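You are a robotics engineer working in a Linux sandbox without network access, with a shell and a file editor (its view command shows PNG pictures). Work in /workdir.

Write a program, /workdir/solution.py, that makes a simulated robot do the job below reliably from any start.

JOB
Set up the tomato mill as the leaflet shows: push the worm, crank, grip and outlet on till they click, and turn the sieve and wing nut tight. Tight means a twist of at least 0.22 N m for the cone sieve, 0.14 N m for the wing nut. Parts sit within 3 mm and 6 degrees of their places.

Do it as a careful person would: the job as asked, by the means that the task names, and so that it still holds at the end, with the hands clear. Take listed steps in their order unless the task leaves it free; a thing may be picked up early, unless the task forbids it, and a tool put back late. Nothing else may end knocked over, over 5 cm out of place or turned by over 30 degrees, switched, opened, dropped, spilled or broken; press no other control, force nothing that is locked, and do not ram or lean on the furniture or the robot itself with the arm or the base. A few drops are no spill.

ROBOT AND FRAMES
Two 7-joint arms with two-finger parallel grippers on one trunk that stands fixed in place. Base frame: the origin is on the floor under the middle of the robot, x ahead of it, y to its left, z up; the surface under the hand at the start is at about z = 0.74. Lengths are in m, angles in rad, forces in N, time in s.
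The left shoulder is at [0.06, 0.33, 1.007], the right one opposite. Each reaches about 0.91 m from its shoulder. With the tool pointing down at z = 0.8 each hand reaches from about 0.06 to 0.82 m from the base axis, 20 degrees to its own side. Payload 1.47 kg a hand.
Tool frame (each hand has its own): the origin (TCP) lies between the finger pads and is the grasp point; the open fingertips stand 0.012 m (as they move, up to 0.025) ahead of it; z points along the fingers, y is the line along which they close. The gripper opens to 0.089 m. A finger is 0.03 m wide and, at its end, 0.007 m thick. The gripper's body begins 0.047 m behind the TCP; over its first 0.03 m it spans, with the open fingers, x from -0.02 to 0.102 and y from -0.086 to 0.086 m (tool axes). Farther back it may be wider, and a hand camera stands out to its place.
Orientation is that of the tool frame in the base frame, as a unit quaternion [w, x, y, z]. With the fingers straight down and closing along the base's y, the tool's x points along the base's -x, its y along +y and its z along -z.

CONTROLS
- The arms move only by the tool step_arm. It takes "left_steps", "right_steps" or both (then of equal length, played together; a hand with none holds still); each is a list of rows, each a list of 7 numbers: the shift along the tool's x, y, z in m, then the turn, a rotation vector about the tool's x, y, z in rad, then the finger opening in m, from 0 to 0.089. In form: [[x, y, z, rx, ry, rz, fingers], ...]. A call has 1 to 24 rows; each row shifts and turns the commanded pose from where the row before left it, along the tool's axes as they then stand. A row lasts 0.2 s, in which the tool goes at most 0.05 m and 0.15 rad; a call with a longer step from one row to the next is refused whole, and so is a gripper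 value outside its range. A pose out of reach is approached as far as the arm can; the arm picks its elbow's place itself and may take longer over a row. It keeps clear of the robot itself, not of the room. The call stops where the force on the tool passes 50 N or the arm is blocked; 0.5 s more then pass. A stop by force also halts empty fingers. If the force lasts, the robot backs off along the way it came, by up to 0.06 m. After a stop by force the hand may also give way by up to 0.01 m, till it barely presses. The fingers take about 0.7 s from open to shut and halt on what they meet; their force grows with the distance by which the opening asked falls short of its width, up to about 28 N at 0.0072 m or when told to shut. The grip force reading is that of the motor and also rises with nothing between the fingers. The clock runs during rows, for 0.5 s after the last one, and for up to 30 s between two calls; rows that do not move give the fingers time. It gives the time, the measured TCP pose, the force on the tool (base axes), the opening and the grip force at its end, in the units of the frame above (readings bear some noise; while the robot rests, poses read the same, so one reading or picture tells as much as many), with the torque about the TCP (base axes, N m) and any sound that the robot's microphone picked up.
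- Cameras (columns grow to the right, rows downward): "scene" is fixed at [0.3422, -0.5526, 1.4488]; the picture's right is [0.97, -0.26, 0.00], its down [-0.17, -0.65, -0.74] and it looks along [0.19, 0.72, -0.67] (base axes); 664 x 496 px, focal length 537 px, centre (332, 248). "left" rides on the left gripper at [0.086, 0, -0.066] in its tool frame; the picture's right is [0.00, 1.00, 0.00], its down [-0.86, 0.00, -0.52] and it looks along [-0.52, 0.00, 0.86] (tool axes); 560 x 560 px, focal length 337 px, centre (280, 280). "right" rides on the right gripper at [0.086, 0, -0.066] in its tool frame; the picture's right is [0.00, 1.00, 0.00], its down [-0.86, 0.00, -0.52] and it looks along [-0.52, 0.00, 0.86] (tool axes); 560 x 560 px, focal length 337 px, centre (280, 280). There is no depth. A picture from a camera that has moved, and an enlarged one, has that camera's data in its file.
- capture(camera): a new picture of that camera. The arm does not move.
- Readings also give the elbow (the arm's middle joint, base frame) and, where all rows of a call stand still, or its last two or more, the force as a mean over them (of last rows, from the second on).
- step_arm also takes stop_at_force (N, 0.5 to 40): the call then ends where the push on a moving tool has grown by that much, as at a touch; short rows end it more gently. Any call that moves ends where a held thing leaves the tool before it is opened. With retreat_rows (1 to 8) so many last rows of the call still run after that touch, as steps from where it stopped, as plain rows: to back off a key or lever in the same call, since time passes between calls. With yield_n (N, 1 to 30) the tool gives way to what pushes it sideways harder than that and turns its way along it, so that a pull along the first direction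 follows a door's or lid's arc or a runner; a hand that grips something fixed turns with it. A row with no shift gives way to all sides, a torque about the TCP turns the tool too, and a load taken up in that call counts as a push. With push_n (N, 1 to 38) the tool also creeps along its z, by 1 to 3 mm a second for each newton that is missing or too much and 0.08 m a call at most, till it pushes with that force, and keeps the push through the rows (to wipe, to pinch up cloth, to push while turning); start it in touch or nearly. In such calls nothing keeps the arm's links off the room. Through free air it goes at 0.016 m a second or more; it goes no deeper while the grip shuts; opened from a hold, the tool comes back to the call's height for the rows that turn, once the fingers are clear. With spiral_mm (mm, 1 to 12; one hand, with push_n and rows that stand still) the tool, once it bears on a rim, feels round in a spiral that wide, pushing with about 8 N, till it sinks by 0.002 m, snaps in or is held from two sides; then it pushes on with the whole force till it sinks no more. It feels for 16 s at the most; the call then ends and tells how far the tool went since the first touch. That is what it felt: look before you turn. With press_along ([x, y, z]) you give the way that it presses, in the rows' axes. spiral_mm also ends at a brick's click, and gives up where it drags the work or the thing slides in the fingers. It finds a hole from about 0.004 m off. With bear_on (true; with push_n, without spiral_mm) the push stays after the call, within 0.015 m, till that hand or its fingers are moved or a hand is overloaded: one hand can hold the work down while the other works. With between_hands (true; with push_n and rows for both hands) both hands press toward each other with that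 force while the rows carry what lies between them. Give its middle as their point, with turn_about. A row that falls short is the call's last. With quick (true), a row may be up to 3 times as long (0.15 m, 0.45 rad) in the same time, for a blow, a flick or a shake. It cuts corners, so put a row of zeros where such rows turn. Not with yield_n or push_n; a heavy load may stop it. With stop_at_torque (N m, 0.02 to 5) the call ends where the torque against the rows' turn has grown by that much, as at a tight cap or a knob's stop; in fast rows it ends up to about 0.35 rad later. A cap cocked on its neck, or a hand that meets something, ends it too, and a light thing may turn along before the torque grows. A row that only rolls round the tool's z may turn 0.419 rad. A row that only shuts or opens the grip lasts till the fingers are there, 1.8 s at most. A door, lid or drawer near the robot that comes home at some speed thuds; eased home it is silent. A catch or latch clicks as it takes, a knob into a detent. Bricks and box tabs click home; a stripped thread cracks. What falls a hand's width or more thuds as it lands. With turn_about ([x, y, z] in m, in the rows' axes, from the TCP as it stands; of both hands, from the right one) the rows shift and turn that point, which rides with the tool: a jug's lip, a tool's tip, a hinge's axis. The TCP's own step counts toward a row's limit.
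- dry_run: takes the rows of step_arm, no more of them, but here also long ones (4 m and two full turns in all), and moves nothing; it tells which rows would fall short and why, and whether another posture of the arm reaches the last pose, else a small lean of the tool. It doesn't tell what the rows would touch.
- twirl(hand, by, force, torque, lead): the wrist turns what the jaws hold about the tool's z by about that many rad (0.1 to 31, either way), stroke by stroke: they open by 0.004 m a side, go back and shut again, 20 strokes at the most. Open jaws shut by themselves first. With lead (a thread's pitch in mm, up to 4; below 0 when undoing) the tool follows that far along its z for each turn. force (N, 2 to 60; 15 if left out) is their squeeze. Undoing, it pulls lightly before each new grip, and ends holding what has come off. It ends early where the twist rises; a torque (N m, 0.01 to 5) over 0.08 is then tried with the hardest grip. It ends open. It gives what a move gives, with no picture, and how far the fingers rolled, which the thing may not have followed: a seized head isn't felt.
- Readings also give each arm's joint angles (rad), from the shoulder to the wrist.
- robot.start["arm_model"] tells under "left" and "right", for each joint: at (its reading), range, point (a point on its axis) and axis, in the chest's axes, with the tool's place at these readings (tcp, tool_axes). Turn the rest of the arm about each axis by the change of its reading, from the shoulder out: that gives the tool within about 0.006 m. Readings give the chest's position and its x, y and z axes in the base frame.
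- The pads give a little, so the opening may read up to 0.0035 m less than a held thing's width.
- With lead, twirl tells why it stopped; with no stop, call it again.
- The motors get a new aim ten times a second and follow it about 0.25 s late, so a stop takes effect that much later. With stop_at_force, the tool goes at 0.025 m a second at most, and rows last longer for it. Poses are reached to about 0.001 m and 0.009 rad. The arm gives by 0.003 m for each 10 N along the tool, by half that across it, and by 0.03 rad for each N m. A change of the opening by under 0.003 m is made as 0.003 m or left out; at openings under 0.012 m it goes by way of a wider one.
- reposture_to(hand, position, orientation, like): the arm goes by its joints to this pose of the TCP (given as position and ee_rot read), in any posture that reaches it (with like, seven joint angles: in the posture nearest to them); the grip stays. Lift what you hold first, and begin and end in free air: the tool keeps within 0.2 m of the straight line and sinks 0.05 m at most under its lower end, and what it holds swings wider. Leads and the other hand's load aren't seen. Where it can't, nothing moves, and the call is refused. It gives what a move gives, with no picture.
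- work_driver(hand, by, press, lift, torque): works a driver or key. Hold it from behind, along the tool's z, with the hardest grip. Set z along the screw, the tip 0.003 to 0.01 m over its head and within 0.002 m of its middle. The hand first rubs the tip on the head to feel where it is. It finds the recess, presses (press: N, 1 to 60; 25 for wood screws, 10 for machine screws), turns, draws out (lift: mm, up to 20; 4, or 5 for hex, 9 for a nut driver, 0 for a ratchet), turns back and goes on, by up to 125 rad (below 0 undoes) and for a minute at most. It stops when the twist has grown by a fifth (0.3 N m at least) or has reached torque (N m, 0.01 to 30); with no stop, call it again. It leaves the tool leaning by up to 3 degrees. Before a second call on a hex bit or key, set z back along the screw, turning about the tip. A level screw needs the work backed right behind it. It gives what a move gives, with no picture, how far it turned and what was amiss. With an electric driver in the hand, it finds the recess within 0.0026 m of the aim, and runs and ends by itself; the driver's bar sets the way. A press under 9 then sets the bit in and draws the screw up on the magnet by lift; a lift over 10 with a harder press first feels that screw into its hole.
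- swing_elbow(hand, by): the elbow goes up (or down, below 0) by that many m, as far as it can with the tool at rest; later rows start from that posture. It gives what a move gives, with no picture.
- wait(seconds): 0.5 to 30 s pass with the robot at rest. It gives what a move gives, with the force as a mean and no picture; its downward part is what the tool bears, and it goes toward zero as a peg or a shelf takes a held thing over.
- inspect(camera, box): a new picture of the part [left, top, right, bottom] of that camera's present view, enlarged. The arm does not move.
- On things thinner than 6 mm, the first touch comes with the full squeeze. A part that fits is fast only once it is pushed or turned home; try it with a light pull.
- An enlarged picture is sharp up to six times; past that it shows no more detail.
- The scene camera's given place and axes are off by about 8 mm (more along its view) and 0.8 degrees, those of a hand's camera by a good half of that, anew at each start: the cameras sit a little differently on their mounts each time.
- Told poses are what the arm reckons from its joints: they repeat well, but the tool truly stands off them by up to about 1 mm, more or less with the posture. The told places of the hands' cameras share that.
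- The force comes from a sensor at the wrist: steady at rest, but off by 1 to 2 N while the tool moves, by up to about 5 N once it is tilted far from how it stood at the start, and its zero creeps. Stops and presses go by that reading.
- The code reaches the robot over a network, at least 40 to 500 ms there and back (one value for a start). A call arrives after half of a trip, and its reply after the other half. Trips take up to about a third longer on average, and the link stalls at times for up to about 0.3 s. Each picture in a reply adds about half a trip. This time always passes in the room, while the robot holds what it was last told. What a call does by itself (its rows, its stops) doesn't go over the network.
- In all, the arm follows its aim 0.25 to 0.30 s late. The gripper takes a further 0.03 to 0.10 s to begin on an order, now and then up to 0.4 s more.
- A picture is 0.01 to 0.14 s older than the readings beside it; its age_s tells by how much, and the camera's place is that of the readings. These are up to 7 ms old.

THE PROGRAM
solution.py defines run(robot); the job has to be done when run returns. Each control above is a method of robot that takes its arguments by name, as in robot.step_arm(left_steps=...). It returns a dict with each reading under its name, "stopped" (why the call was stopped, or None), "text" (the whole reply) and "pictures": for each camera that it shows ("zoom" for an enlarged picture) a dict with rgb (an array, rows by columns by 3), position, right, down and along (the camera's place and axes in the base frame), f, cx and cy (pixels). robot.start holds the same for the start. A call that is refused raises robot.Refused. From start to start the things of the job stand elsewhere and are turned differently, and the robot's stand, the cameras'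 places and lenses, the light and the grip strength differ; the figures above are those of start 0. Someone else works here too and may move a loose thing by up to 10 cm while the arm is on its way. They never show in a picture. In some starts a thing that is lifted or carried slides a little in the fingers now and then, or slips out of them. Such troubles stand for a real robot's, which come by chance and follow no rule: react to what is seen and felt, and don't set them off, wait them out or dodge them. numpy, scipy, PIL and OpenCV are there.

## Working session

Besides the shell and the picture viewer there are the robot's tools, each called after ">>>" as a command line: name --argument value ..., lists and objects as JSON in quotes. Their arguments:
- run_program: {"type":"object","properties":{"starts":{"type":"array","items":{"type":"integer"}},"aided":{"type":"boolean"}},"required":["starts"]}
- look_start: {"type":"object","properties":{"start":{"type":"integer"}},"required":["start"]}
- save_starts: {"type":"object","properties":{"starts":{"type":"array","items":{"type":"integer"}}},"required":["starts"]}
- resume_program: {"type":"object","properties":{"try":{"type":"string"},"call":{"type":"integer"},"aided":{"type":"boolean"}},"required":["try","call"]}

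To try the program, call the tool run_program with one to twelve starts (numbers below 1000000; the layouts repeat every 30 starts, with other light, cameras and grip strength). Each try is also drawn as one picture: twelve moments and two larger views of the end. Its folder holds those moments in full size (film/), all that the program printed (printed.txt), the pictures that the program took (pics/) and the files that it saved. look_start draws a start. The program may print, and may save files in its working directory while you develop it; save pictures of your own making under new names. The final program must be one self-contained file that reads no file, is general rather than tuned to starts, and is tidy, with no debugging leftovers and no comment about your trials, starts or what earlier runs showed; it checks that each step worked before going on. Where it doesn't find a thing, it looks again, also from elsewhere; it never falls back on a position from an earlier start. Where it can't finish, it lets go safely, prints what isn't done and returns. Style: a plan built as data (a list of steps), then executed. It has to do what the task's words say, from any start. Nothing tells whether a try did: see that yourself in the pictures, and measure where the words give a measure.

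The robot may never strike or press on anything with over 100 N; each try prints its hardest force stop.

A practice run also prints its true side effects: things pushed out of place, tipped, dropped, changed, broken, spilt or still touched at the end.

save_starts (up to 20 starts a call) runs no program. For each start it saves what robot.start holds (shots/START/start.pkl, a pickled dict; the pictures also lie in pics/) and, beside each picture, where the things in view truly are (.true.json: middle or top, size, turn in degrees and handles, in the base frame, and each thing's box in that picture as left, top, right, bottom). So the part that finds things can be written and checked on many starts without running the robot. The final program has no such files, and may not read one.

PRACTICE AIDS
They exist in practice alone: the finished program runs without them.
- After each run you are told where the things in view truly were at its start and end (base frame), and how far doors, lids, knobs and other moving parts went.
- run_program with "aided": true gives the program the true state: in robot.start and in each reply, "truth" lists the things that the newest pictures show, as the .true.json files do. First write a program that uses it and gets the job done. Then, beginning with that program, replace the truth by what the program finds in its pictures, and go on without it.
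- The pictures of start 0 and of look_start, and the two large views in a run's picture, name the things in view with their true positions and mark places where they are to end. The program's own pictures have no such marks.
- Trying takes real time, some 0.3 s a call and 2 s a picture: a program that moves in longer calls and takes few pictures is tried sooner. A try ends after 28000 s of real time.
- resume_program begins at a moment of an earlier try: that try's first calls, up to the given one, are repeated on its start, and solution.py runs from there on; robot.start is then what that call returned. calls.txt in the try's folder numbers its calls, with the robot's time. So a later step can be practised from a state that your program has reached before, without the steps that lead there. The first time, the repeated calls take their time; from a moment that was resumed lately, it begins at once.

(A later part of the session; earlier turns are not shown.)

>>> run_program --starts '[23,24,25,26,27,28,29,13]' --aided true

```text
start 23: the program ran to its end; ended at 1104 s after 636 calls; force stops 0; side effects: none; picture: runs/060_start23/film.png
truly, at the start (base frame, m): brass bush middle [0.51, -0.193, 0.745], turned -155.0 degrees; red hopper middle [0.368, 0.379, 0.778], turned -28.0 degrees; beech pusher middle [0.454, -0.009, 0.796], turned 19.0 degrees; sauce dish middle [0.568, 0.414, 0.758], turned -71.0 degrees; skin cup middle [0.529, 0.297, 0.763], turned 103.0 degrees; white worm middle [0.368, 0.136, 0.766], turned 93.0 degrees; cone sieve middle [0.453, 0.194, 0.794], turned 114.0 degrees; skin outlet middle [0.589, 0.213, 0.759], turned 15.0 degrees; mill crank middle [0.347, -0.049, 0.752], turned 28.0 degrees; wing nut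 middle [0.538, 0.111, 0.753], turned -118.0 degrees; crank grip middle [0.443, -0.101, 0.768], turned -98.0 degrees; oak stave middle [0.445, -0.249, 0.801], turned -180.0 degrees; oak stave middle [0.485, -0.249, 0.801], turned -180.0 degrees; oak stave middle [0.445, -0.301, 0.801], turned -180.0 degrees; oak stave middle [0.525, -0.249, 0.801], turned -180.0 degrees; oak stave middle [0.485, -0.301, 0.801], turned -180.0 degrees
truly, at the end (base frame, m): brass bush middle [0.55, -0.032, 0.87], turned 0.0 degrees; red hopper middle [0.549, 0.019, 0.945], turned -147.0 degrees; beech pusher middle [0.549, 0.019, 0.958], turned 5.0 degrees; sauce dish middle [0.636, 0.439, 0.758], turned -67.0 degrees; skin cup middle [0.55, 0.207, 0.763], turned 88.0 degrees; cone sieve middle [0.55, 0.121, 0.87], turned 0.0 degrees; skin outlet middle [0.55, 0.184, 0.87], turned -180.0 degrees; mill crank middle [0.55, -0.062, 0.825], turned 180.0 degrees; wing nut middle [0.55, -0.07, 0.87], turned 0.0 degrees; crank grip middle [0.549, -0.086, 0.78], turned -180.0 degrees; oak stave middle [0.445, -0.301, 0.801], turned -180.0 degrees; oak stave middle [0.445, -0.249, 0.801], turned -180.0 degrees; oak stave middle [0.485, -0.301, 0.801], turned -180.0 degrees; oak stave middle [0.485, -0.249, 0.801], turned -180.0 degrees; oak stave middle [0.525, -0.301, 0.801], turned -180.0 degrees; oak stave middle [0.525, -0.249, 0.801], turned -180.0 degrees

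start 24: the program ran to its end; ended at 762 s after 389 calls; force stops 0; side effects: none; picture: runs/060_start24/film.png
truly, at the start (base frame, m): brass bush middle [0.429, 0.081, 0.745], turned -36.0 degrees; red hopper middle [0.487, 0.629, 0.778], turned 84.0 degrees; beech pusher middle [0.65, 0.38, 0.796], turned 94.0 degrees; sauce dish middle [0.684, 0.673, 0.758], turned 104.0 degrees; skin cup middle [0.813, 0.577, 0.763], turned 159.0 degrees; white worm middle [0.452, 0.391, 0.766], turned 93.0 degrees; cone sieve middle [0.685, 0.471, 0.794], turned 64.0 degrees; skin outlet middle [0.588, 0.37, 0.759], turned -78.0 degrees; mill crank middle [0.516, 0.22, 0.752], turned -2.0 degrees; wing nut middle [0.584, 0.295, 0.753], turned -49.0 degrees; crank grip middle [0.553, 0.106, 0.768], turned 170.0 degrees; oak stave middle [0.595, 0.001, 0.801], turned -180.0 degrees; oak stave middle [0.595, -0.051, 0.801], turned -180.0 degrees; strainer disc middle [0.49, -0.015, 0.752], turned 90.0 degrees; oak spacer middle [0.475, -0.12, 0.755], turned 90.0 degrees; oak stave middle [0.635, 0.001, 0.801], turned -180.0 degrees
truly, at the end (base frame, m): brass bush middle [0.7, 0.218, 0.87], turned 0.0 degrees; red hopper middle [0.487, 0.629, 0.778], turned 84.0 degrees; beech pusher middle [0.65, 0.38, 0.796], turned 94.0 degrees; sauce dish middle [0.684, 0.673, 0.758], turned 104.0 degrees; skin cup middle [0.813, 0.577, 0.763], turned 159.0 degrees; white worm middle [0.7, 0.294, 0.87], turned 0.0 degrees; cone sieve middle [0.57, 0.489, 0.794], turned 139.0 degrees; skin outlet middle [0.588, 0.37, 0.759], turned -78.0 degrees; mill crank middle [0.7, 0.188, 0.825], turned 0.0 degrees; wing nut middle [0.7, 0.18, 0.87], turned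 0.0 degrees; crank grip middle [0.622, 0.057, 0.752], turned -62.0 degrees; oak spacer middle [0.475, -0.12, 0.755], turned 90.0 degrees; strainer disc middle [0.49, -0.015, 0.752], turned 90.0 degrees; oak stave middle [0.595, 0.001, 0.801], turned -180.0 degrees; oak stave middle [0.595, -0.051, 0.801], turned -180.0 degrees

start 25: the program ran to its end; ended at 1011 s after 606 calls; force stops 0; side effects: none; picture: runs/060_start25/film.png
truly, at the start (base frame, m): brass bush middle [0.573, 0.175, 0.745], turned -37.0 degrees; red hopper middle [0.432, 0.503, 0.778], turned -92.0 degrees; beech pusher middle [0.586, 0.27, 0.796], turned -120.0 degrees; sauce dish middle [0.604, 0.51, 0.758], turned 79.0 degrees; skin cup middle [0.691, 0.222, 0.763], turned -3.0 degrees; white worm middle [0.409, 0.281, 0.766], turned 82.0 degrees; cone sieve middle [0.507, 0.38, 0.794], turned -103.0 degrees; skin outlet middle [0.506, 0.22, 0.759], turned -129.0 degrees; mill crank middle [0.468, 0.096, 0.752], turned -24.0 degrees; wing nut middle [0.654, 0.033, 0.753], turned -129.0 degrees; crank grip middle [0.492, -0.051, 0.768], turned 139.0 degrees; oak stave middle [0.545, -0.149, 0.801], turned -180.0 degrees; oak stave middle [0.585, -0.149, 0.801], turned -180.0 degrees; oak stave middle [0.545, -0.201, 0.801], turned -180.0 degrees; oak stave middle [0.625, -0.149, 0.801], turned -180.0 degrees; oak stave middle [0.585, -0.201, 0.801], turned -180.0 degrees
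truly, at the end (base frame, m): brass bush middle [0.65, 0.068, 0.87], turned 180.0 degrees; red hopper middle [0.65, 0.119, 0.945], turned -140.0 degrees; beech pusher middle [0.65, 0.12, 0.958], turned -106.0 degrees; sauce dish middle [0.65, 0.221, 0.758], turned 90.0 degrees; skin cup middle [0.65, 0.307, 0.763], turned 12.0 degrees; cone sieve middle [0.65, 0.22, 0.87], turned -180.0 degrees; skin outlet middle [0.65, 0.284, 0.87], turned 180.0 degrees; mill crank middle [0.65, 0.038, 0.825], turned 0.0 degrees; wing nut middle [0.65, 0.03, 0.87], turned 0.0 degrees; crank grip middle [0.651, 0.014, 0.78], turned 180.0 degrees; oak stave middle [0.545, -0.149, 0.801], turned -180.0 degrees; oak spacer middle [0.425, -0.27, 0.755], turned 90.0 degrees; oak stave middle [0.585, -0.201, 0.801], turned -180.0 degrees; oak stave middle [0.585, -0.149, 0.801], turned -180.0 degrees; strainer disc middle [0.44, -0.165, 0.752], turned 90.0 degrees; oak stave middle [0.625, -0.201, 0.801], turned -180.0 degrees

start 26: the program ran to its end; ended at 1129 s after 640 calls; force stops 0; side effects: none; picture: runs/060_start26/film.png
truly, at the start (base frame, m): brass bush middle [0.324, -0.117, 0.745], turned 118.0 degrees; red hopper middle [0.295, 0.422, 0.778], turned -21.0 degrees; beech pusher middle [0.324, 0.155, 0.796], turned 167.0 degrees; sauce dish middle [0.579, 0.362, 0.758], turned 156.0 degrees; skin cup middle [0.59, 0.157, 0.763], turned -75.0 degrees; white worm middle [0.257, 0.196, 0.766], turned 89.0 degrees; cone sieve middle [0.405, 0.223, 0.794], turned 59.0 degrees; skin outlet middle [0.44, 0.124, 0.759], turned -41.0 degrees; mill crank middle [0.298, -0.052, 0.752], turned 1.0 degrees; wing nut middle [0.511, 0.185, 0.753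], turned 34.0 degrees; crank grip middle [0.23, 0.023, 0.768], turned 52.0 degrees; oak stave middle [0.395, -0.249, 0.801], turned -180.0 degrees; oak stave middle [0.435, -0.249, 0.801], turned -180.0 degrees; oak stave middle [0.475, -0.249, 0.801], turned -180.0 degrees; oak stave middle [0.515, -0.249, 0.801], turned -180.0 degrees; oak stave middle [0.395, -0.301, 0.801], turned -180.0 degrees
truly, at the end (base frame, m): brass bush middle [0.5, -0.032, 0.87], turned -180.0 degrees; red hopper middle [0.5, 0.019, 0.945], turned -140.0 degrees; beech pusher middle [0.499, 0.018, 0.958], turned 107.0 degrees; sauce dish middle [0.499, 0.121, 0.758], turned 90.0 degrees; skin cup middle [0.5, 0.208, 0.763], turned -31.0 degrees; cone sieve middle [0.5, 0.12, 0.87], turned -180.0 degrees; skin outlet middle [0.5, 0.184, 0.87], turned 0.0 degrees; mill crank middle [0.5, -0.062, 0.825], turned 177.0 degrees; wing nut middle [0.5, -0.07, 0.87], turned -180.0 degrees; crank grip middle [0.5, -0.086, 0.78], turned 180.0 degrees; oak stave middle [0.395, -0.249, 0.801], turned -180.0 degrees; oak stave middle [0.435, -0.301, 0.801], turned -180.0 degrees; oak stave middle [0.435, -0.249, 0.801], turned -180.0 degrees; oak stave middle [0.475, -0.301, 0.801], turned -180.0 degrees; oak stave middle [0.475, -0.249, 0.801], turned -180.0 degrees; oak spacer middle [0.275, -0.37, 0.755], turned 90.0 degrees

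start 27: the program ran to its end; ended at 1232 s after 628 calls; force stops 0; side effects: none; picture: runs/060_start27/film.png
truly, at the start (base frame, m): brass bush middle [0.672, -0.09, 0.745], turned 93.0 degrees; red hopper middle [0.437, 0.412, 0.778], turned 84.0 degrees; beech pusher middle [0.525, 0.042, 0.796], turned 39.0 degrees; sauce dish middle [0.62, 0.391, 0.758], turned 36.0 degrees; skin cup middle [0.733, 0.196, 0.763], turned 2.0 degrees; white worm middle [0.431, 0.159, 0.766], turned 85.0 degrees; cone sieve middle [0.526, 0.242, 0.794], turned 147.0 degrees; skin outlet middle [0.647, 0.148, 0.759], turned -5.0 degrees; mill crank middle [0.431, -0.059, 0.752], turned -4.0 degrees; wing nut middle [0.565, -0.17, 0.753], turned -19.0 degrees; crank grip middle [0.622, -0.169, 0.768], turned -77.0 degrees; oak stave middle [0.545, -0.249, 0.801], turned -180.0 degrees; oak stave middle [0.545, -0.301, 0.801], turned -180.0 degrees; oak stave middle [0.585, -0.249, 0.801], turned -180.0 degrees; strainer disc middle [0.44, -0.265, 0.752], turned 90.0 degrees; worm rest middle [0.43, 0.149, 0.751], turned -95.0 degrees
truly, at the end (base frame, m): brass bush middle [0.65, -0.032, 0.87], turned 0.0 degrees; red hopper middle [0.65, 0.019, 0.945], turned -38.0 degrees; beech pusher middle [0.649, 0.019, 0.958], turned -6.0 degrees; sauce dish middle [0.649, 0.123, 0.758], turned 90.0 degrees; skin cup middle [0.65, 0.205, 0.763], turned -73.0 degrees; cone sieve middle [0.65, 0.121, 0.87], turned 0.0 degrees; skin outlet middle [0.65, 0.184, 0.87], turned 0.0 degrees; mill crank middle [0.65, -0.062, 0.825], turned 156.0 degrees; wing nut middle [0.65, -0.07, 0.87], turned 0.0 degrees; crank grip middle [0.65, -0.086, 0.78],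 turned 0.0 degrees; oak stave middle [0.545, -0.301, 0.801], turned -180.0 degrees; oak stave middle [0.545, -0.249, 0.801], turned -180.0 degrees; oak spacer middle [0.425, -0.37, 0.755], turned 90.0 degrees; oak stave middle [0.585, -0.301, 0.801], turned -180.0 degrees; strainer disc middle [0.44, -0.265, 0.752], turned 90.0 degrees; oak stave middle [0.585, -0.249, 0.801], turned -180.0 degrees

start 28: the program ran to its end; ended at 346 s after 167 calls; force stops 0; side effects: none; picture: runs/060_start28/film.png
truly, at the start (base frame, m): brass bush middle [0.626, 0.06, 0.745], turned -119.0 degrees; red hopper middle [0.408, 0.634, 0.778], turned 155.0 degrees; beech pusher middle [0.668, 0.372, 0.796], turned -103.0 degrees; sauce dish middle [0.625, 0.633, 0.758], turned -81.0 degrees; skin cup middle [0.668, 0.464, 0.763], turned -26.0 degrees; white worm middle [0.374, 0.416, 0.766], turned 83.0 degrees; cone sieve middle [0.543, 0.389, 0.794], turned -172.0 degrees; skin outlet middle [0.501, 0.303, 0.759], turned -163.0 degrees; mill crank middle [0.456, 0.209, 0.752], turned -6.0 degrees; wing nut middle [0.678, 0.22, 0.753], turned -29.0 degrees; crank grip middle [0.415, 0.134, 0.768], turned -147.0 degrees; oak stave middle [0.495, 0.001, 0.801], turned -180.0 degrees; oak stave middle [0.495, -0.051, 0.801], turned -180.0 degrees; oak stave middle [0.535, 0.001, 0.801], turned -180.0 degrees; oak stave middle [0.535, -0.051, 0.801], turned -180.0 degrees; worm rest middle [0.372, 0.406, 0.751], turned -97.0 degrees
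truly, at the end (base frame, m): brass bush middle [0.6, 0.218, 0.87], turned 180.0 degrees; red hopper middle [0.408, 0.634, 0.778], turned 155.0 degrees; beech pusher middle [0.668, 0.372, 0.796], turned -103.0 degrees; sauce dish middle [0.625, 0.633, 0.758], turned -81.0 degrees; skin cup middle [0.668, 0.464, 0.763], turned -26.0 degrees; white worm middle [0.6, 0.294, 0.87], turned 0.0 degrees; cone sieve middle [0.543, 0.389, 0.794], turned -172.0 degrees; skin outlet middle [0.501, 0.303, 0.759], turned -163.0 degrees; mill crank middle [0.6, 0.188, 0.825], turned 180.0 degrees; wing nut middle [0.678, 0.22, 0.753], turned -29.0 degrees; crank grip middle [0.415, 0.134, 0.768], turned -147.0 degrees; oak stave middle [0.495, -0.051, 0.801], turned -180.0 degrees; oak stave middle [0.495, 0.001, 0.801], turned -180.0 degrees; oak stave middle [0.535, -0.051, 0.801], turned -180.0 degrees; oak stave middle [0.535, 0.001, 0.801], turned -180.0 degrees; worm rest middle [0.373, 0.406, 0.751], turned -97.0 degrees

start 29: the program ran to its end; ended at 989 s after 526 calls; force stops 0; side effects: none; picture: runs/060_start29/film.png
truly, at the start (base frame, m): brass bush middle [0.244, -0.12, 0.745], turned -85.0 degrees; red hopper middle [0.293, 0.455, 0.778], turned -61.0 degrees; beech pusher middle [0.457, 0.286, 0.796], turned -65.0 degrees; sauce dish middle [0.595, 0.226, 0.758], turned 180.0 degrees; skin cup middle [0.584, 0.422, 0.763], turned 60.0 degrees; white worm middle [0.264, 0.2, 0.766], turned 94.0 degrees; cone sieve middle [0.454, 0.465, 0.794], turned -34.0 degrees; skin outlet middle [0.426, 0.205, 0.759], turned -66.0 degrees; mill crank middle [0.298, -0.032, 0.752], turned 3.0 degrees; wing nut middle [0.463, -0.107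, 0.753], turned -177.0 degrees; crank grip middle [0.396, 0.019, 0.768], turned -129.0 degrees; oak stave middle [0.395, -0.199, 0.801], turned -180.0 degrees; oak stave middle [0.435, -0.199, 0.801], turned -180.0 degrees; oak stave middle [0.475, -0.199, 0.801], turned -180.0 degrees; oak stave middle [0.515, -0.199, 0.801], turned -180.0 degrees; oak stave middle [0.395, -0.251, 0.801], turned -180.0 degrees
truly, at the end (base frame, m): brass bush middle [0.5, 0.018, 0.87], turned 180.0 degrees; red hopper middle [0.5, 0.069, 0.945], turned -167.0 degrees; beech pusher middle [0.501, 0.068, 0.958], turned -80.0 degrees; sauce dish middle [0.501, 0.172, 0.758], turned 90.0 degrees; skin cup middle [0.499, 0.257, 0.763], turned 29.0 degrees; cone sieve middle [0.5, 0.171, 0.87], turned -180.0 degrees; skin outlet middle [0.5, 0.234, 0.87], turned 0.0 degrees; mill crank middle [0.5, -0.012, 0.825], turned 1.0 degrees; wing nut middle [0.5, -0.02, 0.87], turned 0.0 degrees; crank grip middle [0.5, -0.036, 0.78], turned -180.0 degrees; oak stave middle [0.395, -0.251, 0.801], turned -180.0 degrees; oak stave middle [0.395, -0.199, 0.801], turned -180.0 degrees; oak stave middle [0.435, -0.251, 0.801], turned -180.0 degrees; oak stave middle [0.435, -0.199, 0.801], turned -180.0 degrees; oak stave middle [0.475, -0.251, 0.801], turned -180.0 degrees; oak spacer middle [0.275, -0.32, 0.755], turned 90.0 degrees

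start 13: the program ran to its end; ended at 1241 s after 690 calls; force stops 0; side effects: none; picture: runs/060_start13/film.png
truly, at the start (base frame, m): brass bush middle [0.363, -0.078, 0.745], turned -103.0 degrees; red hopper middle [0.422, 0.41, 0.778], turned 83.0 degrees; beech pusher middle [0.472, -0.091, 0.796], turned -91.0 degrees; sauce dish middle [0.577, 0.433, 0.758], turned 145.0 degrees; skin cup middle [0.641, 0.182, 0.763], turned -136.0 degrees; white worm middle [0.453, 0.184, 0.766], turned 86.0 degrees; cone sieve middle [0.652, 0.28, 0.794], turned -6.0 degrees; skin outlet middle [0.529, 0.067, 0.759], turned -76.0 degrees; mill crank middle [0.394, 0.009, 0.752], turned -4.0 degrees; wing nut middle [0.659, -0.061, 0.753], turned 92.0 degrees; crank grip middle [0.408, -0.09, 0.768], turned -179.0 degrees; worm rest middle [0.452, 0.174, 0.751], turned -94.0 degrees; oak stave middle [0.495, -0.199, 0.801], turned -180.0 degrees; oak stave middle [0.495, -0.251, 0.801], turned -180.0 degrees; oak stave middle [0.535, -0.199, 0.801], turned -180.0 degrees; oak stave middle [0.535, -0.251, 0.801], turned -180.0 degrees
truly, at the end (base frame, m): brass bush middle [0.6, 0.018, 0.87], turned -180.0 degrees; red hopper middle [0.6, 0.069, 0.945], turned -22.0 degrees; beech pusher middle [0.601, 0.068, 0.958], turned 178.0 degrees; sauce dish middle [0.598, 0.173, 0.758], turned 90.0 degrees; skin cup middle [0.6, 0.257, 0.763], turned -123.0 degrees; cone sieve middle [0.6, 0.171, 0.87], turned 180.0 degrees; skin outlet middle [0.6, 0.234, 0.87], turned 0.0 degrees; mill crank middle [0.599, -0.012, 0.825], turned 180.0 degrees; wing nut middle [0.6, -0.02, 0.87], turned -180.0 degrees; crank grip middle [0.599, -0.036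, 0.78], turned 180.0 degrees; oak stave middle [0.495, -0.251, 0.801], turned -180.0 degrees; oak stave middle [0.495, -0.199, 0.801], turned -180.0 degrees; oak stave middle [0.535, -0.251, 0.801], turned -180.0 degrees; oak stave middle [0.535, -0.199, 0.801], turned -180.0 degrees; strainer disc middle [0.39, -0.215, 0.752], turned 90.0 degrees; oak stave middle [0.575, -0.251, 0.801], turned -180.0 degrees
```

```bash
cd /workdir; cat > ov2 <<'E'
#!/bin/bash
/workdir/ov $1 | uniq | sed -e 's/\[ *[0-9]*\] [a-z ]* [0-9]*\/[0-9]*; //g' | cut -c1-160
E
chmod +x ov2; ./ov2; cat o1.txt o2.txt
```

```text
## 060_start13
push the worm in till it clicks: a part has been moved
slide the bush on the shaft: the bush left the fingers
set the dish under the sieve: the left fingers did not get where they should close
set the dish under the sieve: a part has been moved
set the dish under the sieve: the left fingers did not get where they should close
set the dish under the sieve: a part has been moved
[686] cup 1485/193;
## 060_start23
slide the bush on the shaft: a part has been moved
set the dish under the sieve: the left fingers did not get where they should close
set the dish under the sieve: a part has been moved
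set the dish under the sieve: the left fingers did not get where they should close
[631] dish FAILED real 1396s cpu 193s
## 060_start24
[ 56] REFUSED reposture_to was refused: it found no way there; nothing moved
[ 57] REFUSED reposture_to was refused: it found no way there; nothing moved
push the grip on till it clicks: the left arm stopped on its way: stopped (left hand): the held thing left the tool; the commanded pose is now the measured one
push the grip on till it clicks: no hand can bring the grip to its place
[385] grip FAILED real 1094s cpu 159s
## 060_start25
[202] REFUSED reposture_to was refused: it found no way there; nothing moved
[203] REFUSED reposture_to was refused: it found no way there; nothing moved
[601] cup 1326/169;
## 060_start26
[316] REFUSED reposture_to was refused: it found no way there; nothing moved
see that the cup is still in its place: the left arm finds no free way
[636] cup 1394/161;
## 060_start27
[450] REFUSED reposture_to was refused: it found no way there; nothing moved
set the dish under the sieve: the left fingers did not get where they should close
set the dish under the sieve: the right fingers did not get where they should close
[624] cup 1490/190;
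## 060_start28
turn the wing nut tight: no hand can bring the wing nut to its place
turn the wing nut tight: no hand can bring the wing nut to its place
[164] wing nut FAILED real 541s cpu 117s
## 060_start29
[258] REFUSED reposture_to was refused: it found no way there; nothing moved
set the hopper in the throat: a part has been moved
[519] cup 1281/153;
16 worm 0.3 0.3 |
16 bush 0.7 0.8 | inf>inf @[ -60. -111.] inf>inf @[ 40. -96.] |
16 crank 1.2 1.2 | 0.8 0.8 | 0.6 0.7 |
16 wing nut inf>inf @[-22. -78.] inf>1.9 | inf>inf @[ -53. -129.] inf>inf @[-52. -93.] |
16 grip inf>1.4 inf>1.3 | inf>1.6 inf>inf @[-70. -39.] | inf>inf @[-97. -17.] inf>inf @[-57. -56.] |
16 sieve 0.3 0.5 | 0.1 inf>inf @[ -8. 100.] |
16 outlet 0.4 0.3 | 0.9 inf>inf @[-22. 101.] | inf>inf @[-75. 163.] inf>inf @[ -0. 137.] |
16 hopper 0.1 0.1 | 0.3 0.1 | inf>inf @[-133.  262.] inf>inf @[-69. 126.] |
16 pusher inf>inf @[ 23. 114.] 0.1 | inf>inf @[ 36. 107.] inf>1.3 |
16 cup 2.0 1.1 | 1.1 inf>inf @[  3. 147.] | inf>inf @[ 66. 157.] inf>inf @[-69. 280.] |
16 dish 1.4 1.9 |
19 worm 0.4 0.4 |
19 bush inf>3.2 0.7 | inf>inf @[-67. -91.] inf>inf @[-137. -131.] |
19 crank 0.9 1.1 | 1.0 0.9 | 1.0 inf>1.6 |
19 wing nut 1.2 inf>1.9 | inf>inf @[ -57. -154.] inf>inf @[  2. -99.] |
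19 grip inf>1.4 inf>1.4 | 0.8 1.6 | inf>inf @[-68. -50.] inf>inf @[-86. -38.] |
19 sieve 0.6 0.7 | 0.5 0.2 |
19 outlet 1.2 0.9 | 0.2 0.3 | inf>inf @[-42. 226.] inf>inf @[-27. 208.] |
19 hopper 0.1 0.1 | inf>inf @[-215.  340.] 0.3 | inf>inf @[-186.  295.] inf>inf @[-181.  365.] |
19 pusher 0.2 0.2 | inf>inf @[-54.  43.] inf>inf @[-32.  79.] |
19 cup 2.2 0.4 | 2.3 inf>2.1 | inf>inf @[54. 86.] inf>inf @[ 61. 194.] |
19 dish 0.9 0.9 |
21 worm 0.2 inf>inf @[-179.   56.] |
21 bush 0.8 0.8 | inf>inf @[ -96. -176.] inf>inf @[  27. -135.] |
21 crank 2.0 1.5 | inf>inf @[ 11. -99.] 0.8 | 0.7 inf>1.7 |
21 wing nut inf>2.8 2.0 | inf>inf @[ -82. -151.] inf>inf @[-144. -130.] |
21 grip inf>1.1 inf>1.1 | inf>1.4 1.3 | inf>inf @[ 41. -93.] inf>inf @[-92. 167.] |
21 sieve 0.3 0.4 | 0.3 0.3 |
21 outlet 0.4 0.4 | 0.2 inf>0.8 | inf>inf @[ 24. 173.] inf>inf @[ 23. 201.] |
21 hopper 0.1 0.1 | 0.1 0.1 | inf>inf @[-94. 149.] inf>inf @[-111.  213.] |
21 pusher 0.1 0.1 | 0.6 0.6 |
21 cup 1.7 0.2 | 0.6 inf>inf @[-84.   4.] | inf>inf @[-81. 108.] inf>inf @[-70. 124.] |
21 dish 0.8 0.7 |
23 worm 0.8 0.2 |
23 bush 0.8 0.8 | inf>inf @[  22. -205.] inf>inf @[   9. -175.] |
23 crank inf>inf @[ -7. -57.] 1.2 | 0.9 1.3 | 0.7 inf>1.7 |
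23 wing nut 1.2 1.2 | inf>inf @[-144. -185.] inf>inf @[-233. -146.] |
23 grip inf>1.4 inf>1.4 | inf>inf @[ -18. -144.] inf>inf @[ -63. -111.] | inf>inf @[ -49. -161.] inf>inf @[ -18. -146.] |
23 sieve 0.3 0.3 | 0.1 inf>inf @[ -3. 112.] |
23 outlet 0.6 0.7 | 0.3 inf>inf @[ 17. 158.] | inf>inf @[ 29. 278.] inf>inf @[  2. 186.] |
23 hopper 0.1 0.1 | 0.2 0.1 | inf>inf @[-115.  238.] inf>inf @[-120.  271.] |
23 pusher 0.1 0.2 | inf>inf @[ 65. -11.] inf>2.3 |
23 cup 1.0 0.7 | 1.5 inf>inf @[-28. 202.] | inf>inf @[-38. 269.] inf>inf @[-16. 226.] |
23 dish 2.3 1.4 |
```

```bash
cd /workdir && for s in 23 27 13; do ./lg 060_start$s 170 | awk '/===== set the dish/{f=1} f' | grep -B9 "did not get where" | grep "pick\|close_look.* dish\|STOP" | cut -c1-150; echo; done; for s in 27 13; do grep -A1 "on mill cup\|on mill dish" runs/060_start$s/log.txt | grep -v "^--" | sed -e 's/  */ /g' -e 's/yaw.*//' | paste - - | cut -c1-170; done
```

```text
[594] close_look left dish 0.86 [568.19 414.56 757.83] moved [1.4 0.17]
 597 t=1058.2 l {stop_at_force: 5} p=[ -2.44 346.29 -89.12] F=[ 0.1 -0.1 0.6] M=[-0.03 -0.06 -0.07] g=18.0/0.0 STOP | stopped in row 3 (left hand): dF
[613] close_look left dish 0.86 [611.59 437.14 757.71] moved [0.93 0.12]
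 616 t=1082.0 l {stop_at_force: 5} p=[ 15.11 349.2 -69.29] F=[ 0.1 -0.1 0.4] M=[-0.02 -0.09 -0.07] g=18.0/0.0 STOP | stopped in row 1 (left hand): dF
[617] > pick (dish Way(0.54 left w4 tilt60 at [ 61. 418. -130.] z [ 0.77 0.4 -0.5 ]))
[620] close_look left dish 0.85 [616.48 437.16 757.97] moved [4.9 0.54]
 623 t=1088.4 l {stop_at_force: 5} p=[ 20.4 350.28 -68.25] F=[-0.3 -0.2 0.4] M=[-0.01 -0.11 -0.07] g=18.0/0.1 STOP | stopped in row 1 (left hand): dF
[624] > pick (dish Way(0.69 left w4 tilt60 at [ 66. 418. -130.] z [ 0.77 0.39 -0.5 ]))
[627] close_look left dish 0.58 [620.65 436.87 758. ] moved [4.18 1.38]
 630 t=1095.0 l {stop_at_force: 5} p=[ 27.85 353.24 -71.73] F=[-0.2 0.2 0.4] M=[-0.04 -0.11 -0.11] g=18.0/0.2 STOP | stopped in row 2 (left hand): dF

[577] close_look left dish 0.78 [ 459.48 -102.84 758. ] moved [1.04 0.04]
 581 t=1163.9 l {stop_at_force: 5} p=[-256.64 -86.21 -73.44] F=[-1. -1.5 0. ] M=[ 0.12 -0.08 0.22] g=16.0/0.0 STOP | stopped in row 2 (left hand): dF
[590] close_look right dish 0.5 [ 462.63 -104.66 758.64] moved [3.7 1.55]
[592] close_look right dish 0.49 [ 461.41 -104.04 758.71] moved [2.38 0.19]
 594 t=1183.7 r {stop_at_force: 5} p=[-247.76 -100.59 -67.94] F=[ 0.3 -0.1 0.5] M=[ 0.05 0.08 -0.04] g=19.9/0.1 STOP | stopped in row 2 (right hand): 

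[619] close_look left dish 0.8 [577.46 434.38 757.87] moved [0.59 0.04]
 622 t=1140.7 l {stop_at_force: 5} p=[-81.66 349.71 -83.94] F=[ 0.1 0.8 -0.1] M=[-0.03 -0.03 -0.06] g=16.3/0.1 STOP | stopped in row 3 (left hand): dF
[637] close_look left dish 0.83 [606.34 461.07 757.92] moved [0.58 0.18]
 640 t=1166.0 l {stop_at_force: 5} p=[ -1.55 324.93 -79.97] F=[-0.1 0.7 -0.3] M=[ 0.01 -0.07 -0.07] g=16.3/0.0 STOP | stopped in row 2 (left hand): dF

[546] on mill cup 0.76 234 [ 0.15 -1.07 0.19] tilt 0.0 roll -75.1 middle [ 0.11 186.63 -106.81]	[546] TRUTH skin cup [ 0.85 186.02 -107.3 ] 
[547] on mill cup 0.76 234 [ 0.16 -1.06 0.18] tilt 0.0 roll -75.1 middle [ 0.11 186.64 -106.82]	[547] TRUTH skin cup [ 0.85 186.02 -107.3 ] 
[621] on mill dish 0.76 204 [ 0.53 0.18 -0.14] tilt 0.0 roll 0.5 middle [ -0.2 103.23 -112.14]	[621] TRUTH sauce dish [ -0.15 104.02 -112.3 ] 
[622] on mill dish 0.75 204 [ 0.51 0.17 -0.16] tilt 0.0 roll 0.5 middle [ -0.19 103.21 -112.16]	[622] TRUTH sauce dish [ -0.15 104.02 -112.3 ] 
[623] on mill cup 0.74 224 [ 0.09 -1.13 0.23] tilt 0.0 roll -75.1 middle [ 0.05 186.57 -106.77]	[623] TRUTH skin cup [ 0.85 186.02 -107.3 ] 
[624] on mill cup 0.74 224 [ 0.11 -1.12 0.24] tilt 0.0 roll -75.1 middle [ 0.06 186.58 -106.76]	[624] TRUTH skin cup [ 0.85 186.02 -107.3 ] 
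[614] on mill cup 0.72 234 [0.61 0.68 0.24] tilt 0.0 roll 14.9 middle [ 0.62 188.38 -106.76]	[614] TRUTH skin cup [ 0.09 187.21 -107.22] 
[615] on mill cup 0.72 234 [0.6 0.66 0.24] tilt 0.0 roll 14.9 middle [ 0.61 188.36 -106.76]	[615] TRUTH skin cup [ 0.09 187.21 -107.22] 
[681] on mill dish 0.74 182 [0.53 0.77 0.15] tilt 0.0 roll 0.1 middle [ -0.76 103.23 -111.85]	[681] TRUTH sauce dish [ -1.91 103.21 -112.22] 
[682] on mill dish 0.74 182 [0.53 0.76 0.14] tilt 0.0 roll 0.2 middle [ -0.75 103.23 -111.86]	[682] TRUTH sauce dish [ -1.91 103.21 -112.22] 
[685] on mill cup 0.65 217 [0.77 0.45 0.38] tilt 0.0 roll 14.9 middle [ 0.79 188.15 -106.62]	[685] TRUTH skin cup [ 0.09 187.21 -107.22] 
[686] on mill cup 0.65 217 [0.74 0.45 0.39] tilt 0.0 roll 14.9 middle [ 0.75 188.15 -106.61]	[686] TRUTH skin cup [ 0.09 187.21 -107.22] 
```

```bash
cd /workdir && for f in $(grep -l "left the tool" runs/*/log.txt); do echo "## $f $(grep -B40 -m1 'left the tool' $f | grep -o 'load [a-z ]*' | tail -1)"; grep -B1 -m1 "left the tool" $f | sed -e 's/  */ /g' -e 's/F=.*g=/g=/' -e 's/like=.*//' -e 's/{.*}//' | cut -c1-90; grep -A30 -m1 "left the tool" $f | grep -o "heard.*" | head -1| cut -c1-40; done; ls runs/*/log.txt | wc -l; grep -c "left the fingers" runs/05[4-9]*/log.txt runs/06*/log.txt | grep -v ":0"
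```

```text
## runs/015_start0/log.txt 
 126 t=247.9 wait r  p=[ -9.54 -170.01 -100.57] g=27.9/27.9 
 127 t=250.0 step_arm r p=[ -9.86 -170.48 -60.17] g=0.0/22.8 STOP right joints allow a tur
## runs/025_start0/log.txt 
[274] twist -0.152
 275 t=446.2 step_arm r  p=[ -1.07 -98.11 1.45] g=25.5/27.6 STOP right joints allow a turn
## runs/027_start0/log.txt 
[276] twist -0.126
 277 t=444.9 step_arm r  p=[ -5.81 -108.24 5.4 ] g=19.6/28.0 STOP right joints allow a tur
## runs/035_start0/log.txt load grip 
[433] > line_up (right .)
 434 t=764.5 reposture_to r p=[-169.6 -31.91 4.05] g=0.0/16.1 dq 0.32 STOP stopped (right 
## runs/043_start0/log.txt 
 669 t=1140.8 step_arm l p=[-211.69 -43.48 -20.56] g=27.5/28.1 left joints allow a turn ab
 670 t=1142.6 step_arm l p=[-211.77 -43.64 19.14] g=0.0/18.3 STOP left joints allow a turn
## runs/053_start3/log.txt 
[420] to 1
 421 t=773.2 reposture_to l p=[-145.7 -18.71 -56.93] g=0.0/19.2 dq 1.24 
## runs/054_start4/log.txt load bush 
 125 t=192.6 reposture_to r p=[-107.83 -143.44 -49.46] g=27.5/27.8 dq 0.07 
 126 t=194.2 reposture_to r p=[ -37.76 -126.77 19.68] g=0.0/22.8 dq 0.24 
heard: thud | stopped (right hand): the 
## runs/056_start4/log.txt 
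 679 t=945.0 reposture_to l p=[-256.06 0.3 116.32] g=23.9/27.6 dq 0.03 
 680 t=946.2 reposture_to l p=[-238.83 74.28 56.42] g=0.0/15.7 dq 0.01 
heard: thud | hardest press of base, tru
## runs/057_start11/log.txt 
 261 t=525.1 step_arm r p=[ -7.34 -106.62 4.66] g=55.7/0.0 right joints allow a turn about
 262 t=526.5 step_arm r p=[ -7.24 -105.82 4.86] g=19.6/28.1 STOP right joints allow a turn
## runs/057_start14/log.txt 
 272 t=540.7 step_arm r p=[ -9.54 -105.96 2.4 ] g=55.5/0.0 right joints allow a turn about
 273 t=542.5 step_arm r p=[ -8.54 -106.16 3.9 ] g=19.5/28.0 STOP right joints allow a turn
## runs/057_start4/log.txt load grip 
 473 t=797.3 reposture_to r p=[ -89.67 -197.03 -5.89] g=23.9/27.9 dq 0.05 
 474 t=799.4 reposture_to r p=[-178.93 -128.76 -61.62] g=0.0/16.7 dq 0.15 
## runs/057_start5/log.txt load grip 
[132] > line_up (right .)
 133 t=271.4 reposture_to r p=[ 72.1 -17.45 49.93] g=0.0/21.9 dq 0.03 
heard: thud | stopped (right hand): the 
## runs/057_start7/log.txt 
 294 t=532.4 step_arm r p=[ -8.26 -105.2 4.38] g=55.7/0.1 right joints allow a turn about 
 295 t=533.6 step_arm r p=[ -8.06 -105.6 4.28] g=19.6/27.9 STOP right joints allow a turn 
## runs/058_start18/log.txt 
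 325 t=592.0 step_arm r p=[ -7.24 -107.11 3.41] g=55.5/0.1 right joints allow a turn about
 326 t=593.3 step_arm r p=[ -7.24 -107.7 4.51] g=19.5/27.8 STOP right joints allow a turn 
## runs/058_start23/log.txt 
 266 t=482.2 step_arm r p=[ -8.12 -106.82 4.77] g=55.5/0.0 right joints allow a turn about
 267 t=483.4 step_arm r p=[ -7.62 -106.92 5.07] g=19.5/28.1 STOP right joints allow a turn
## runs/060_start13/log.txt load worm 
 141 t=253.4 step_arm r p=[-241.13 -147.07 -101.11] g=28.1/27.6 right joints allow a turn 
 142 t=255.5 step_arm r  p=[-241.07 -146.67 -71.81] g=0.0/22.2 STOP right joints allow a t
## runs/060_start24/log.txt load grip 
 358 t=665.6 reposture_to l p=[-104.87 -146.6 -73.73] g=23.9/27.6 dq 0.03 
 359 t=667.3 reposture_to l p=[ -82.28 -155.42 -62.64] g=0.0/14.2 dq 0.04 
92
runs/060_start13/log.txt:1
```

```bash
cd /workdir && ./lg 060_start24 200 | grep -B6 -A22 "left the tool" | sed -e 's/like=.*//' | grep -v "glance" | head -44; ./lg 060_start13 200 | grep -B6 -A14 "left the fingers" | sed -e 's/like=.*//' | grep -v "glance"; cat src/20_shapes.py | sed -n '/^class Shape/,$p'
```

```text
 356 t=662.2 l {stop_at_force: 8} p=[-191.05 -108.67 -63.13] F=[ 0.6 -0.1 0.2] M=[ 0.02 0.07 -0.01] g=23.9/27.9 
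[357] load grip 0.8050924315103948 change in tool [ 0.32 -0.08 -1.06 -0.06 -0.14 -0.02] middle [-191.43 -120.43 -77.61]
[357] TRUTH crank grip [-191.22 -119.83 -77.81] yaw -1.0 tilt 86 {}
[357] > line_up (left .)
 358 t=665.6 reposture_to l p=[-104.87 -146.6 -73.73] F=[1.1 0. 0. ] M=[ 0.01 0.16 -0.02] g=23.9/27.6 dq 0.03 
 359 t=667.3 reposture_to l p=[ -82.28 -155.42 -62.64] F=[1.4 0.3 0.3] M=[ 0.01 0.2 -0.02] g=0.0/14.2 dq 0.04 
push the grip on till it clicks: the left arm stopped on its way: stopped (left hand): the held thing left the tool; the commanded pose is now the measured one
[359] SNAPSHOT setback real 925s cpu 97s
 360 t=668.5 l p=[ -82.68 -155.92 -62.85] F=[ 1. -0.3 0. ] M=[ 0.05 0.14 -0.01] g=12.0/0.1 
 361 t=670.4 l p=[-107.32 -155.98 -8.06] F=[ 1.3 -0.2 -0.2] M=[ 0.04 0.16 -0.02] g=12.0/0.0 
[361] > search (grip .)
 362 t=672.1 reposture_to l p=[ -79.16 -139.6 184.6 ] F=[ 1.5 -0.1 -0.2] M=[ 0.02 0.18 -0.02] g=12.0/0.0 dq 0.13 
 363 t=673.3 wait l p=[ -79.26 -139.8 184.1 ] F=[ 1.4 -0.2 0. ] M=[ 0.03 0.17 -0.01] g=12.0/0.1 
[365] close_look left grip 0.36 [612.68 57.05 768.47] moved [0.57 0. ]
[366] close_look left grip 0.31 [637.81 69.07 768.49] moved [2.01 0. ]
[367] close_look left grip 0.86 [622.56 58.43 752.06] moved [2.95 4.89]
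 368 t=678.9 reposture_to l p=[ -66.37 -133.13 39.48] F=[1.2 0.1 0.2] M=[-0.01 0.18 0.01] g=12.0/0.1 dq 0.00 
 369 t=680.1 wait l p=[ -66.37 -132.63 39.78] F=[ 1.4 -0.2 0. ] M=[0.04 0.18 0.04] g=12.0/0.2 
 371 t=685.5 reposture_to l p=[ -72.11 -115.35 44.09] F=[ 1.3 -0.2 -0.2] M=[0.04 0.16 0.03] g=12.0/0.0 dq 0.05 
 372 t=686.6 wait l p=[ -72.21 -115.45 43.99] F=[ 1.4 -0.1 0. ] M=[0.02 0.2 0.02] g=12.0/0.0 
[373] on mill crank 0.60 190 [-0.51 1.25 -0.06] tilt 0.1 roll 0.3 middle [ 1.32 -81.27 -44.48]
[373] TRUTH mill crank [ -0.22 -80.83 -44.81] yaw 0.0 tilt 90 {}
[373] > put_on (grip)
[373] < boxed_in (grip) () cpu 0.0
[373] > set_aside (grip . .)
[373] < handling (grip . . ()) (Way(0.42 right w25 tilt82 at [-162. -120. -120.] z [ 0.06 -0. -1. ]) Way(0.35 right w25 tilt82 at [ 2. -78. -89.] z [ 0.7 0.14 -0.7 ])) cpu 2.3
[373] < set_aside (grip . .) False cpu 12.0
push the grip on till it clicks: no hand can bring the grip to its place
[373] SNAPSHOT setback real 999s cpu 116s
[138] close_look left crank 0.63 [392.78 8.63 751.66] moved [4.48 0.16]
 139 t=249.6 r p=[-270.75 -137.97 -64.16] F=[-0.1 0.3 0.1] M=[0.01 0. 0.01] g=43.9/0.1 
 140 t=252.3 r {stop_at_force: 5} p=[-241.23 -146.67 -101.11] F=[ 0. -0.5 -0.2] M=[0.1 0. 0.07] g=43.9/0.1 
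 141 t=253.4 r p=[-241.13 -147.07 -101.11] F=[-0.1 -0.9 0.2] M=[0.13 0. 0.09] g=28.1/27.6 
 142 t=255.5 r {stop_at_force: 8} p=[-241.07 -146.67 -71.81] F=[-0.4 -0.9 0.1] M=[ 0.14 -0.02 0.09] g=0.0/22.2 STOP | stopped in row 7 (right hand): the held thing left the tool; the commanded pose is
slide the bush on the shaft: the bush left the fingers
[143] SNAPSHOT setback real 403s cpu 67s
 144 t=257.0 r p=[-241.4 -146.51 -72.04] F=[-0.2 -0.5 0.1] M=[0.1 0. 0.06] g=12.0/0.0 
 145 t=258.8 r p=[-279.75 -136.94 -26.68] F=[-0.5 -0.3 0.2] M=[ 0.08 -0.02 0.06] g=12.0/0.1 
[145] > search (bush .)
 146 t=261.0 reposture_to r p=[-219.52 -185.88 199.91] F=[ 0.1 -0.1 -0.1] M=[ 0.01 0.02 -0.03] g=12.0/0.0 dq 0.02 
 147 t=262.3 wait r p=[-219.42 -185.78 200.01] F=[ 0.1 -0.1 0.1] M=[ 0. 0.04 -0.02] g=12.0/0.1 
[149] close_look right bush 0.6 [361.64 -76.88 744.91] moved [0.61 0. ]
[149] > put_on (bush)
[149] < boxed_in (bush) () cpu 1.2
[149] < handling (bush . . ()) (Way(0.63 right w28 tilt40 at [-238. -147. -130.] z [ 0.62 -0.17 -0.77]) Way(0.37 right w28 tilt40 at [ -0. -46. 0.] z [ 0. 0.77 -0.64])) cpu 0.4
[149] > pick (bush Way(0.63 right w28 tilt40 at [-238. -147. -130.] z [ 0.62 -0.17 -0.77]))
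 150 t=267.2 reposture_to r p=[-281.22 -134.48 -55.89] F=[-0.2 -0.8 0.2] M=[0.14 0.02 0.1 ] g=12.0/0.1 dq 0.04 
 151 t=268.4 wait r p=[-280.82 -134.68 -55.59] F=[-0.1 -0.7 -0.2] M=[0.12 0. 0.09] g=12.0/0.1 
 152 t=269.8 r p=[-280.82 -134.68 -55.69] F=[-0.1 -0.5 -0.2] M=[ 0.1 -0.01 0.07] g=43.9/0.0 
class Shape:
    """A mesh made of stacks of rings; smooth ones have no creases. It tells which edges a camera sees."""

    def __init__(self, *solids, smooth=()):
        edges, triangles, solids = [], [], (*smooth, *solids)
        for rings in solids:
            a, d = rings[:-1], rings[1:]
            b, c = np.roll(a, -1, 1), np.roll(d, -1, 1)
            normal = unit(np.cross(c - a, d - b) / MM ** 2)
            edges.append(np.stack([a, b, normal, np.roll(normal, 1, 0)], 2).reshape(-1, 4, 3))
            edges.append(np.stack([a, d, normal, np.roll(normal, 1, 1)], 2).reshape(-1, 4, 3))
            triangles += [np.stack(corners, 2).reshape(-1, 3, 3) for corners in ((a, b, c), (a, c, d))]
        creased = np.concatenate([np.full(len(run), k >= 2 * len(smooth)) for k, run in enumerate(edges)])
        edges, triangles = np.concatenate(edges), np.concatenate(triangles)
        real = np.linalg.norm(edges[:, 1] - edges[:, 0], axis=1) > 1e-7
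        self.start, self.end, self.side_a, self.side_b = edges[real].transpose(1, 0, 2)
        self.planes = [(side * (self.start + self.end) / 2).sum(1) for side in (self.side_a, self.side_b)]
        self.sharp = creased[real] & ((self.side_a * self.side_b).sum(1) < 0.8)
        normals = np.cross(triangles[:, 1] - triangles[:, 0], triangles[:, 2] - triangles[:, 0])
        area = np.linalg.norm(normals, axis=1) / 2
        real = area > 1e-12
        self.triangles, self.normals, self.areas = triangles[real], unit(normals[real]), area[real]
        self.heights = (self.normals * self.triangles[:, 0]).sum(1)
        self.corners = np.concatenate([rings.reshape(-1, 3) for rings in solids])
        self.middle = (self.corners.min(0) + self.corners.max(0)) / 2
        self.radius = np.linalg.norm(self.corners - self.middle, axis=1).max()
        self.skin, self.dots = self.surface(int(self.areas.sum() / (2.5 * MM) ** 2)), self.surface(16)

    def front(self, T):
        """The triangles that face a camera, in the camera's frame; T is the shape's pose in it."""
        facing = self.normals @ inverse(T)[:3, 3] > self.heights
        return apply(T, self.triangles[facing].reshape(-1, 3)).reshape(-1, 3, 3)

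    def outline(self, eye, count):
        """Points on the edges as seen from eye, hidden or not: edge, place on it, normal, is it a contour."""
        front_a, front_b = self.side_a @ eye > self.planes[0], self.side_b @ eye > self.planes[1]
        contour = front_a != front_b
        edges = np.flatnonzero(contour | self.sharp & front_a)
        ray = unit((self.start[edges] + self.end[edges]) / 2 - eye)
        across = np.cross(self.end[edges] - self.start[edges], ray)
        outward = self.side_a[edges] + self.side_b[edges]
        outward -= ray * (outward * ray).sum(1, keepdims=True)
        across *= np.where((across * outward).sum(1, keepdims=True) < 0, -1, 1)
        normal = unit(np.where(self.sharp[edges, None], across, outward))
        length = (across * normal).sum(1) + 1e-12
        reached = np.cumsum(length)
        marks = (np.arange(count) + 0.5) * reached[-1] / count
        on = np.searchsorted(reached, marks)
        return edges[on], 1 - (reached[on] - marks) / length[on], normal[on], contour[edges[on]]

    def on_edges(self, edge, part):
        return self.start[edge] + part[:, None] * (self.end - self.start)[edge]

    def surface(self, count):
        """Points spread evenly over the surface."""
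        reached = np.cumsum(self.areas)
        face = np.searchsorted(reached, (np.arange(count) + 0.5) * reached[-1] / count)
        weights = np.random.default_rng(0).dirichlet((1, 1, 1), count)
        return (self.triangles[face] * weights[:, :, None]).sum(1)

    def nearest(self):
        """A grid round the shape that holds the nearest surface point: its corner, its step, the grid."""
        step = max(0.0025, self.radius / 50)
        corner = self.corners.min(0) - 0.04
        grid = np.full((*((self.corners.max(0) + 0.04 - corner) / step).astype(int), 3), np.nan, np.float32)
        grid[tuple(((self.skin - corner) / step).astype(int).T)] = self.skin
        cells = ndimage.distance_transform_edt(np.isnan(grid[..., 0]), return_distances=False, return_indices=True)
        return corner, step, grid[tuple(cells)]

    def distance(self, points):
        corner, step, grid = self.nearest
        cells = np.clip(((points - corner) / step).astype(int), 0, np.array(grid.shape[:3]) - 1)
        return np.linalg.norm(points - grid[tuple(cells.T)], axis=1) - 0.0005


def hidden(points, triangles, slack=1.2 * MM):
    """Which points lie behind one of the triangles; all in a camera's frame."""
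    triangles = triangles[functools.reduce(np.minimum, triangles[:, :, 2].T) > 0.01]
    spot = (points[:, :2] / points[:, 2:]).astype(np.float32)
    flat = (triangles[:, :, :2] / triangles[:, :, 2:]).astype(np.float32)
    corners = np.ascontiguousarray(flat.transpose(1, 2, 0))
    (left, top), (right, bottom), x, y = corners.min(0), corners.max(0), spot[:, :1], spot[:, 1:]
    point, face = np.divmod(np.flatnonzero((x > left) & (x < right) & (y > top) & (y < bottom)), max(len(flat), 1))
    arms = flat[face] - spot[point, None]
    first, second = np.roll(arms, -1, 1), np.roll(arms, -2, 1)
    share = first[..., 0] * second[..., 1] - first[..., 1] * second[..., 0]
    inside = (share > 0).all(1) | (share < 0).all(1)
    point, face, share = point[inside], face[inside], share[inside]
    depth = share.sum(1) / (share / triangles[face, :, 2]).sum(1)
    covered = np.zeros(len(points), bool)
    covered[point[depth < points[point, 2] - slack]] = True
    return covered
```

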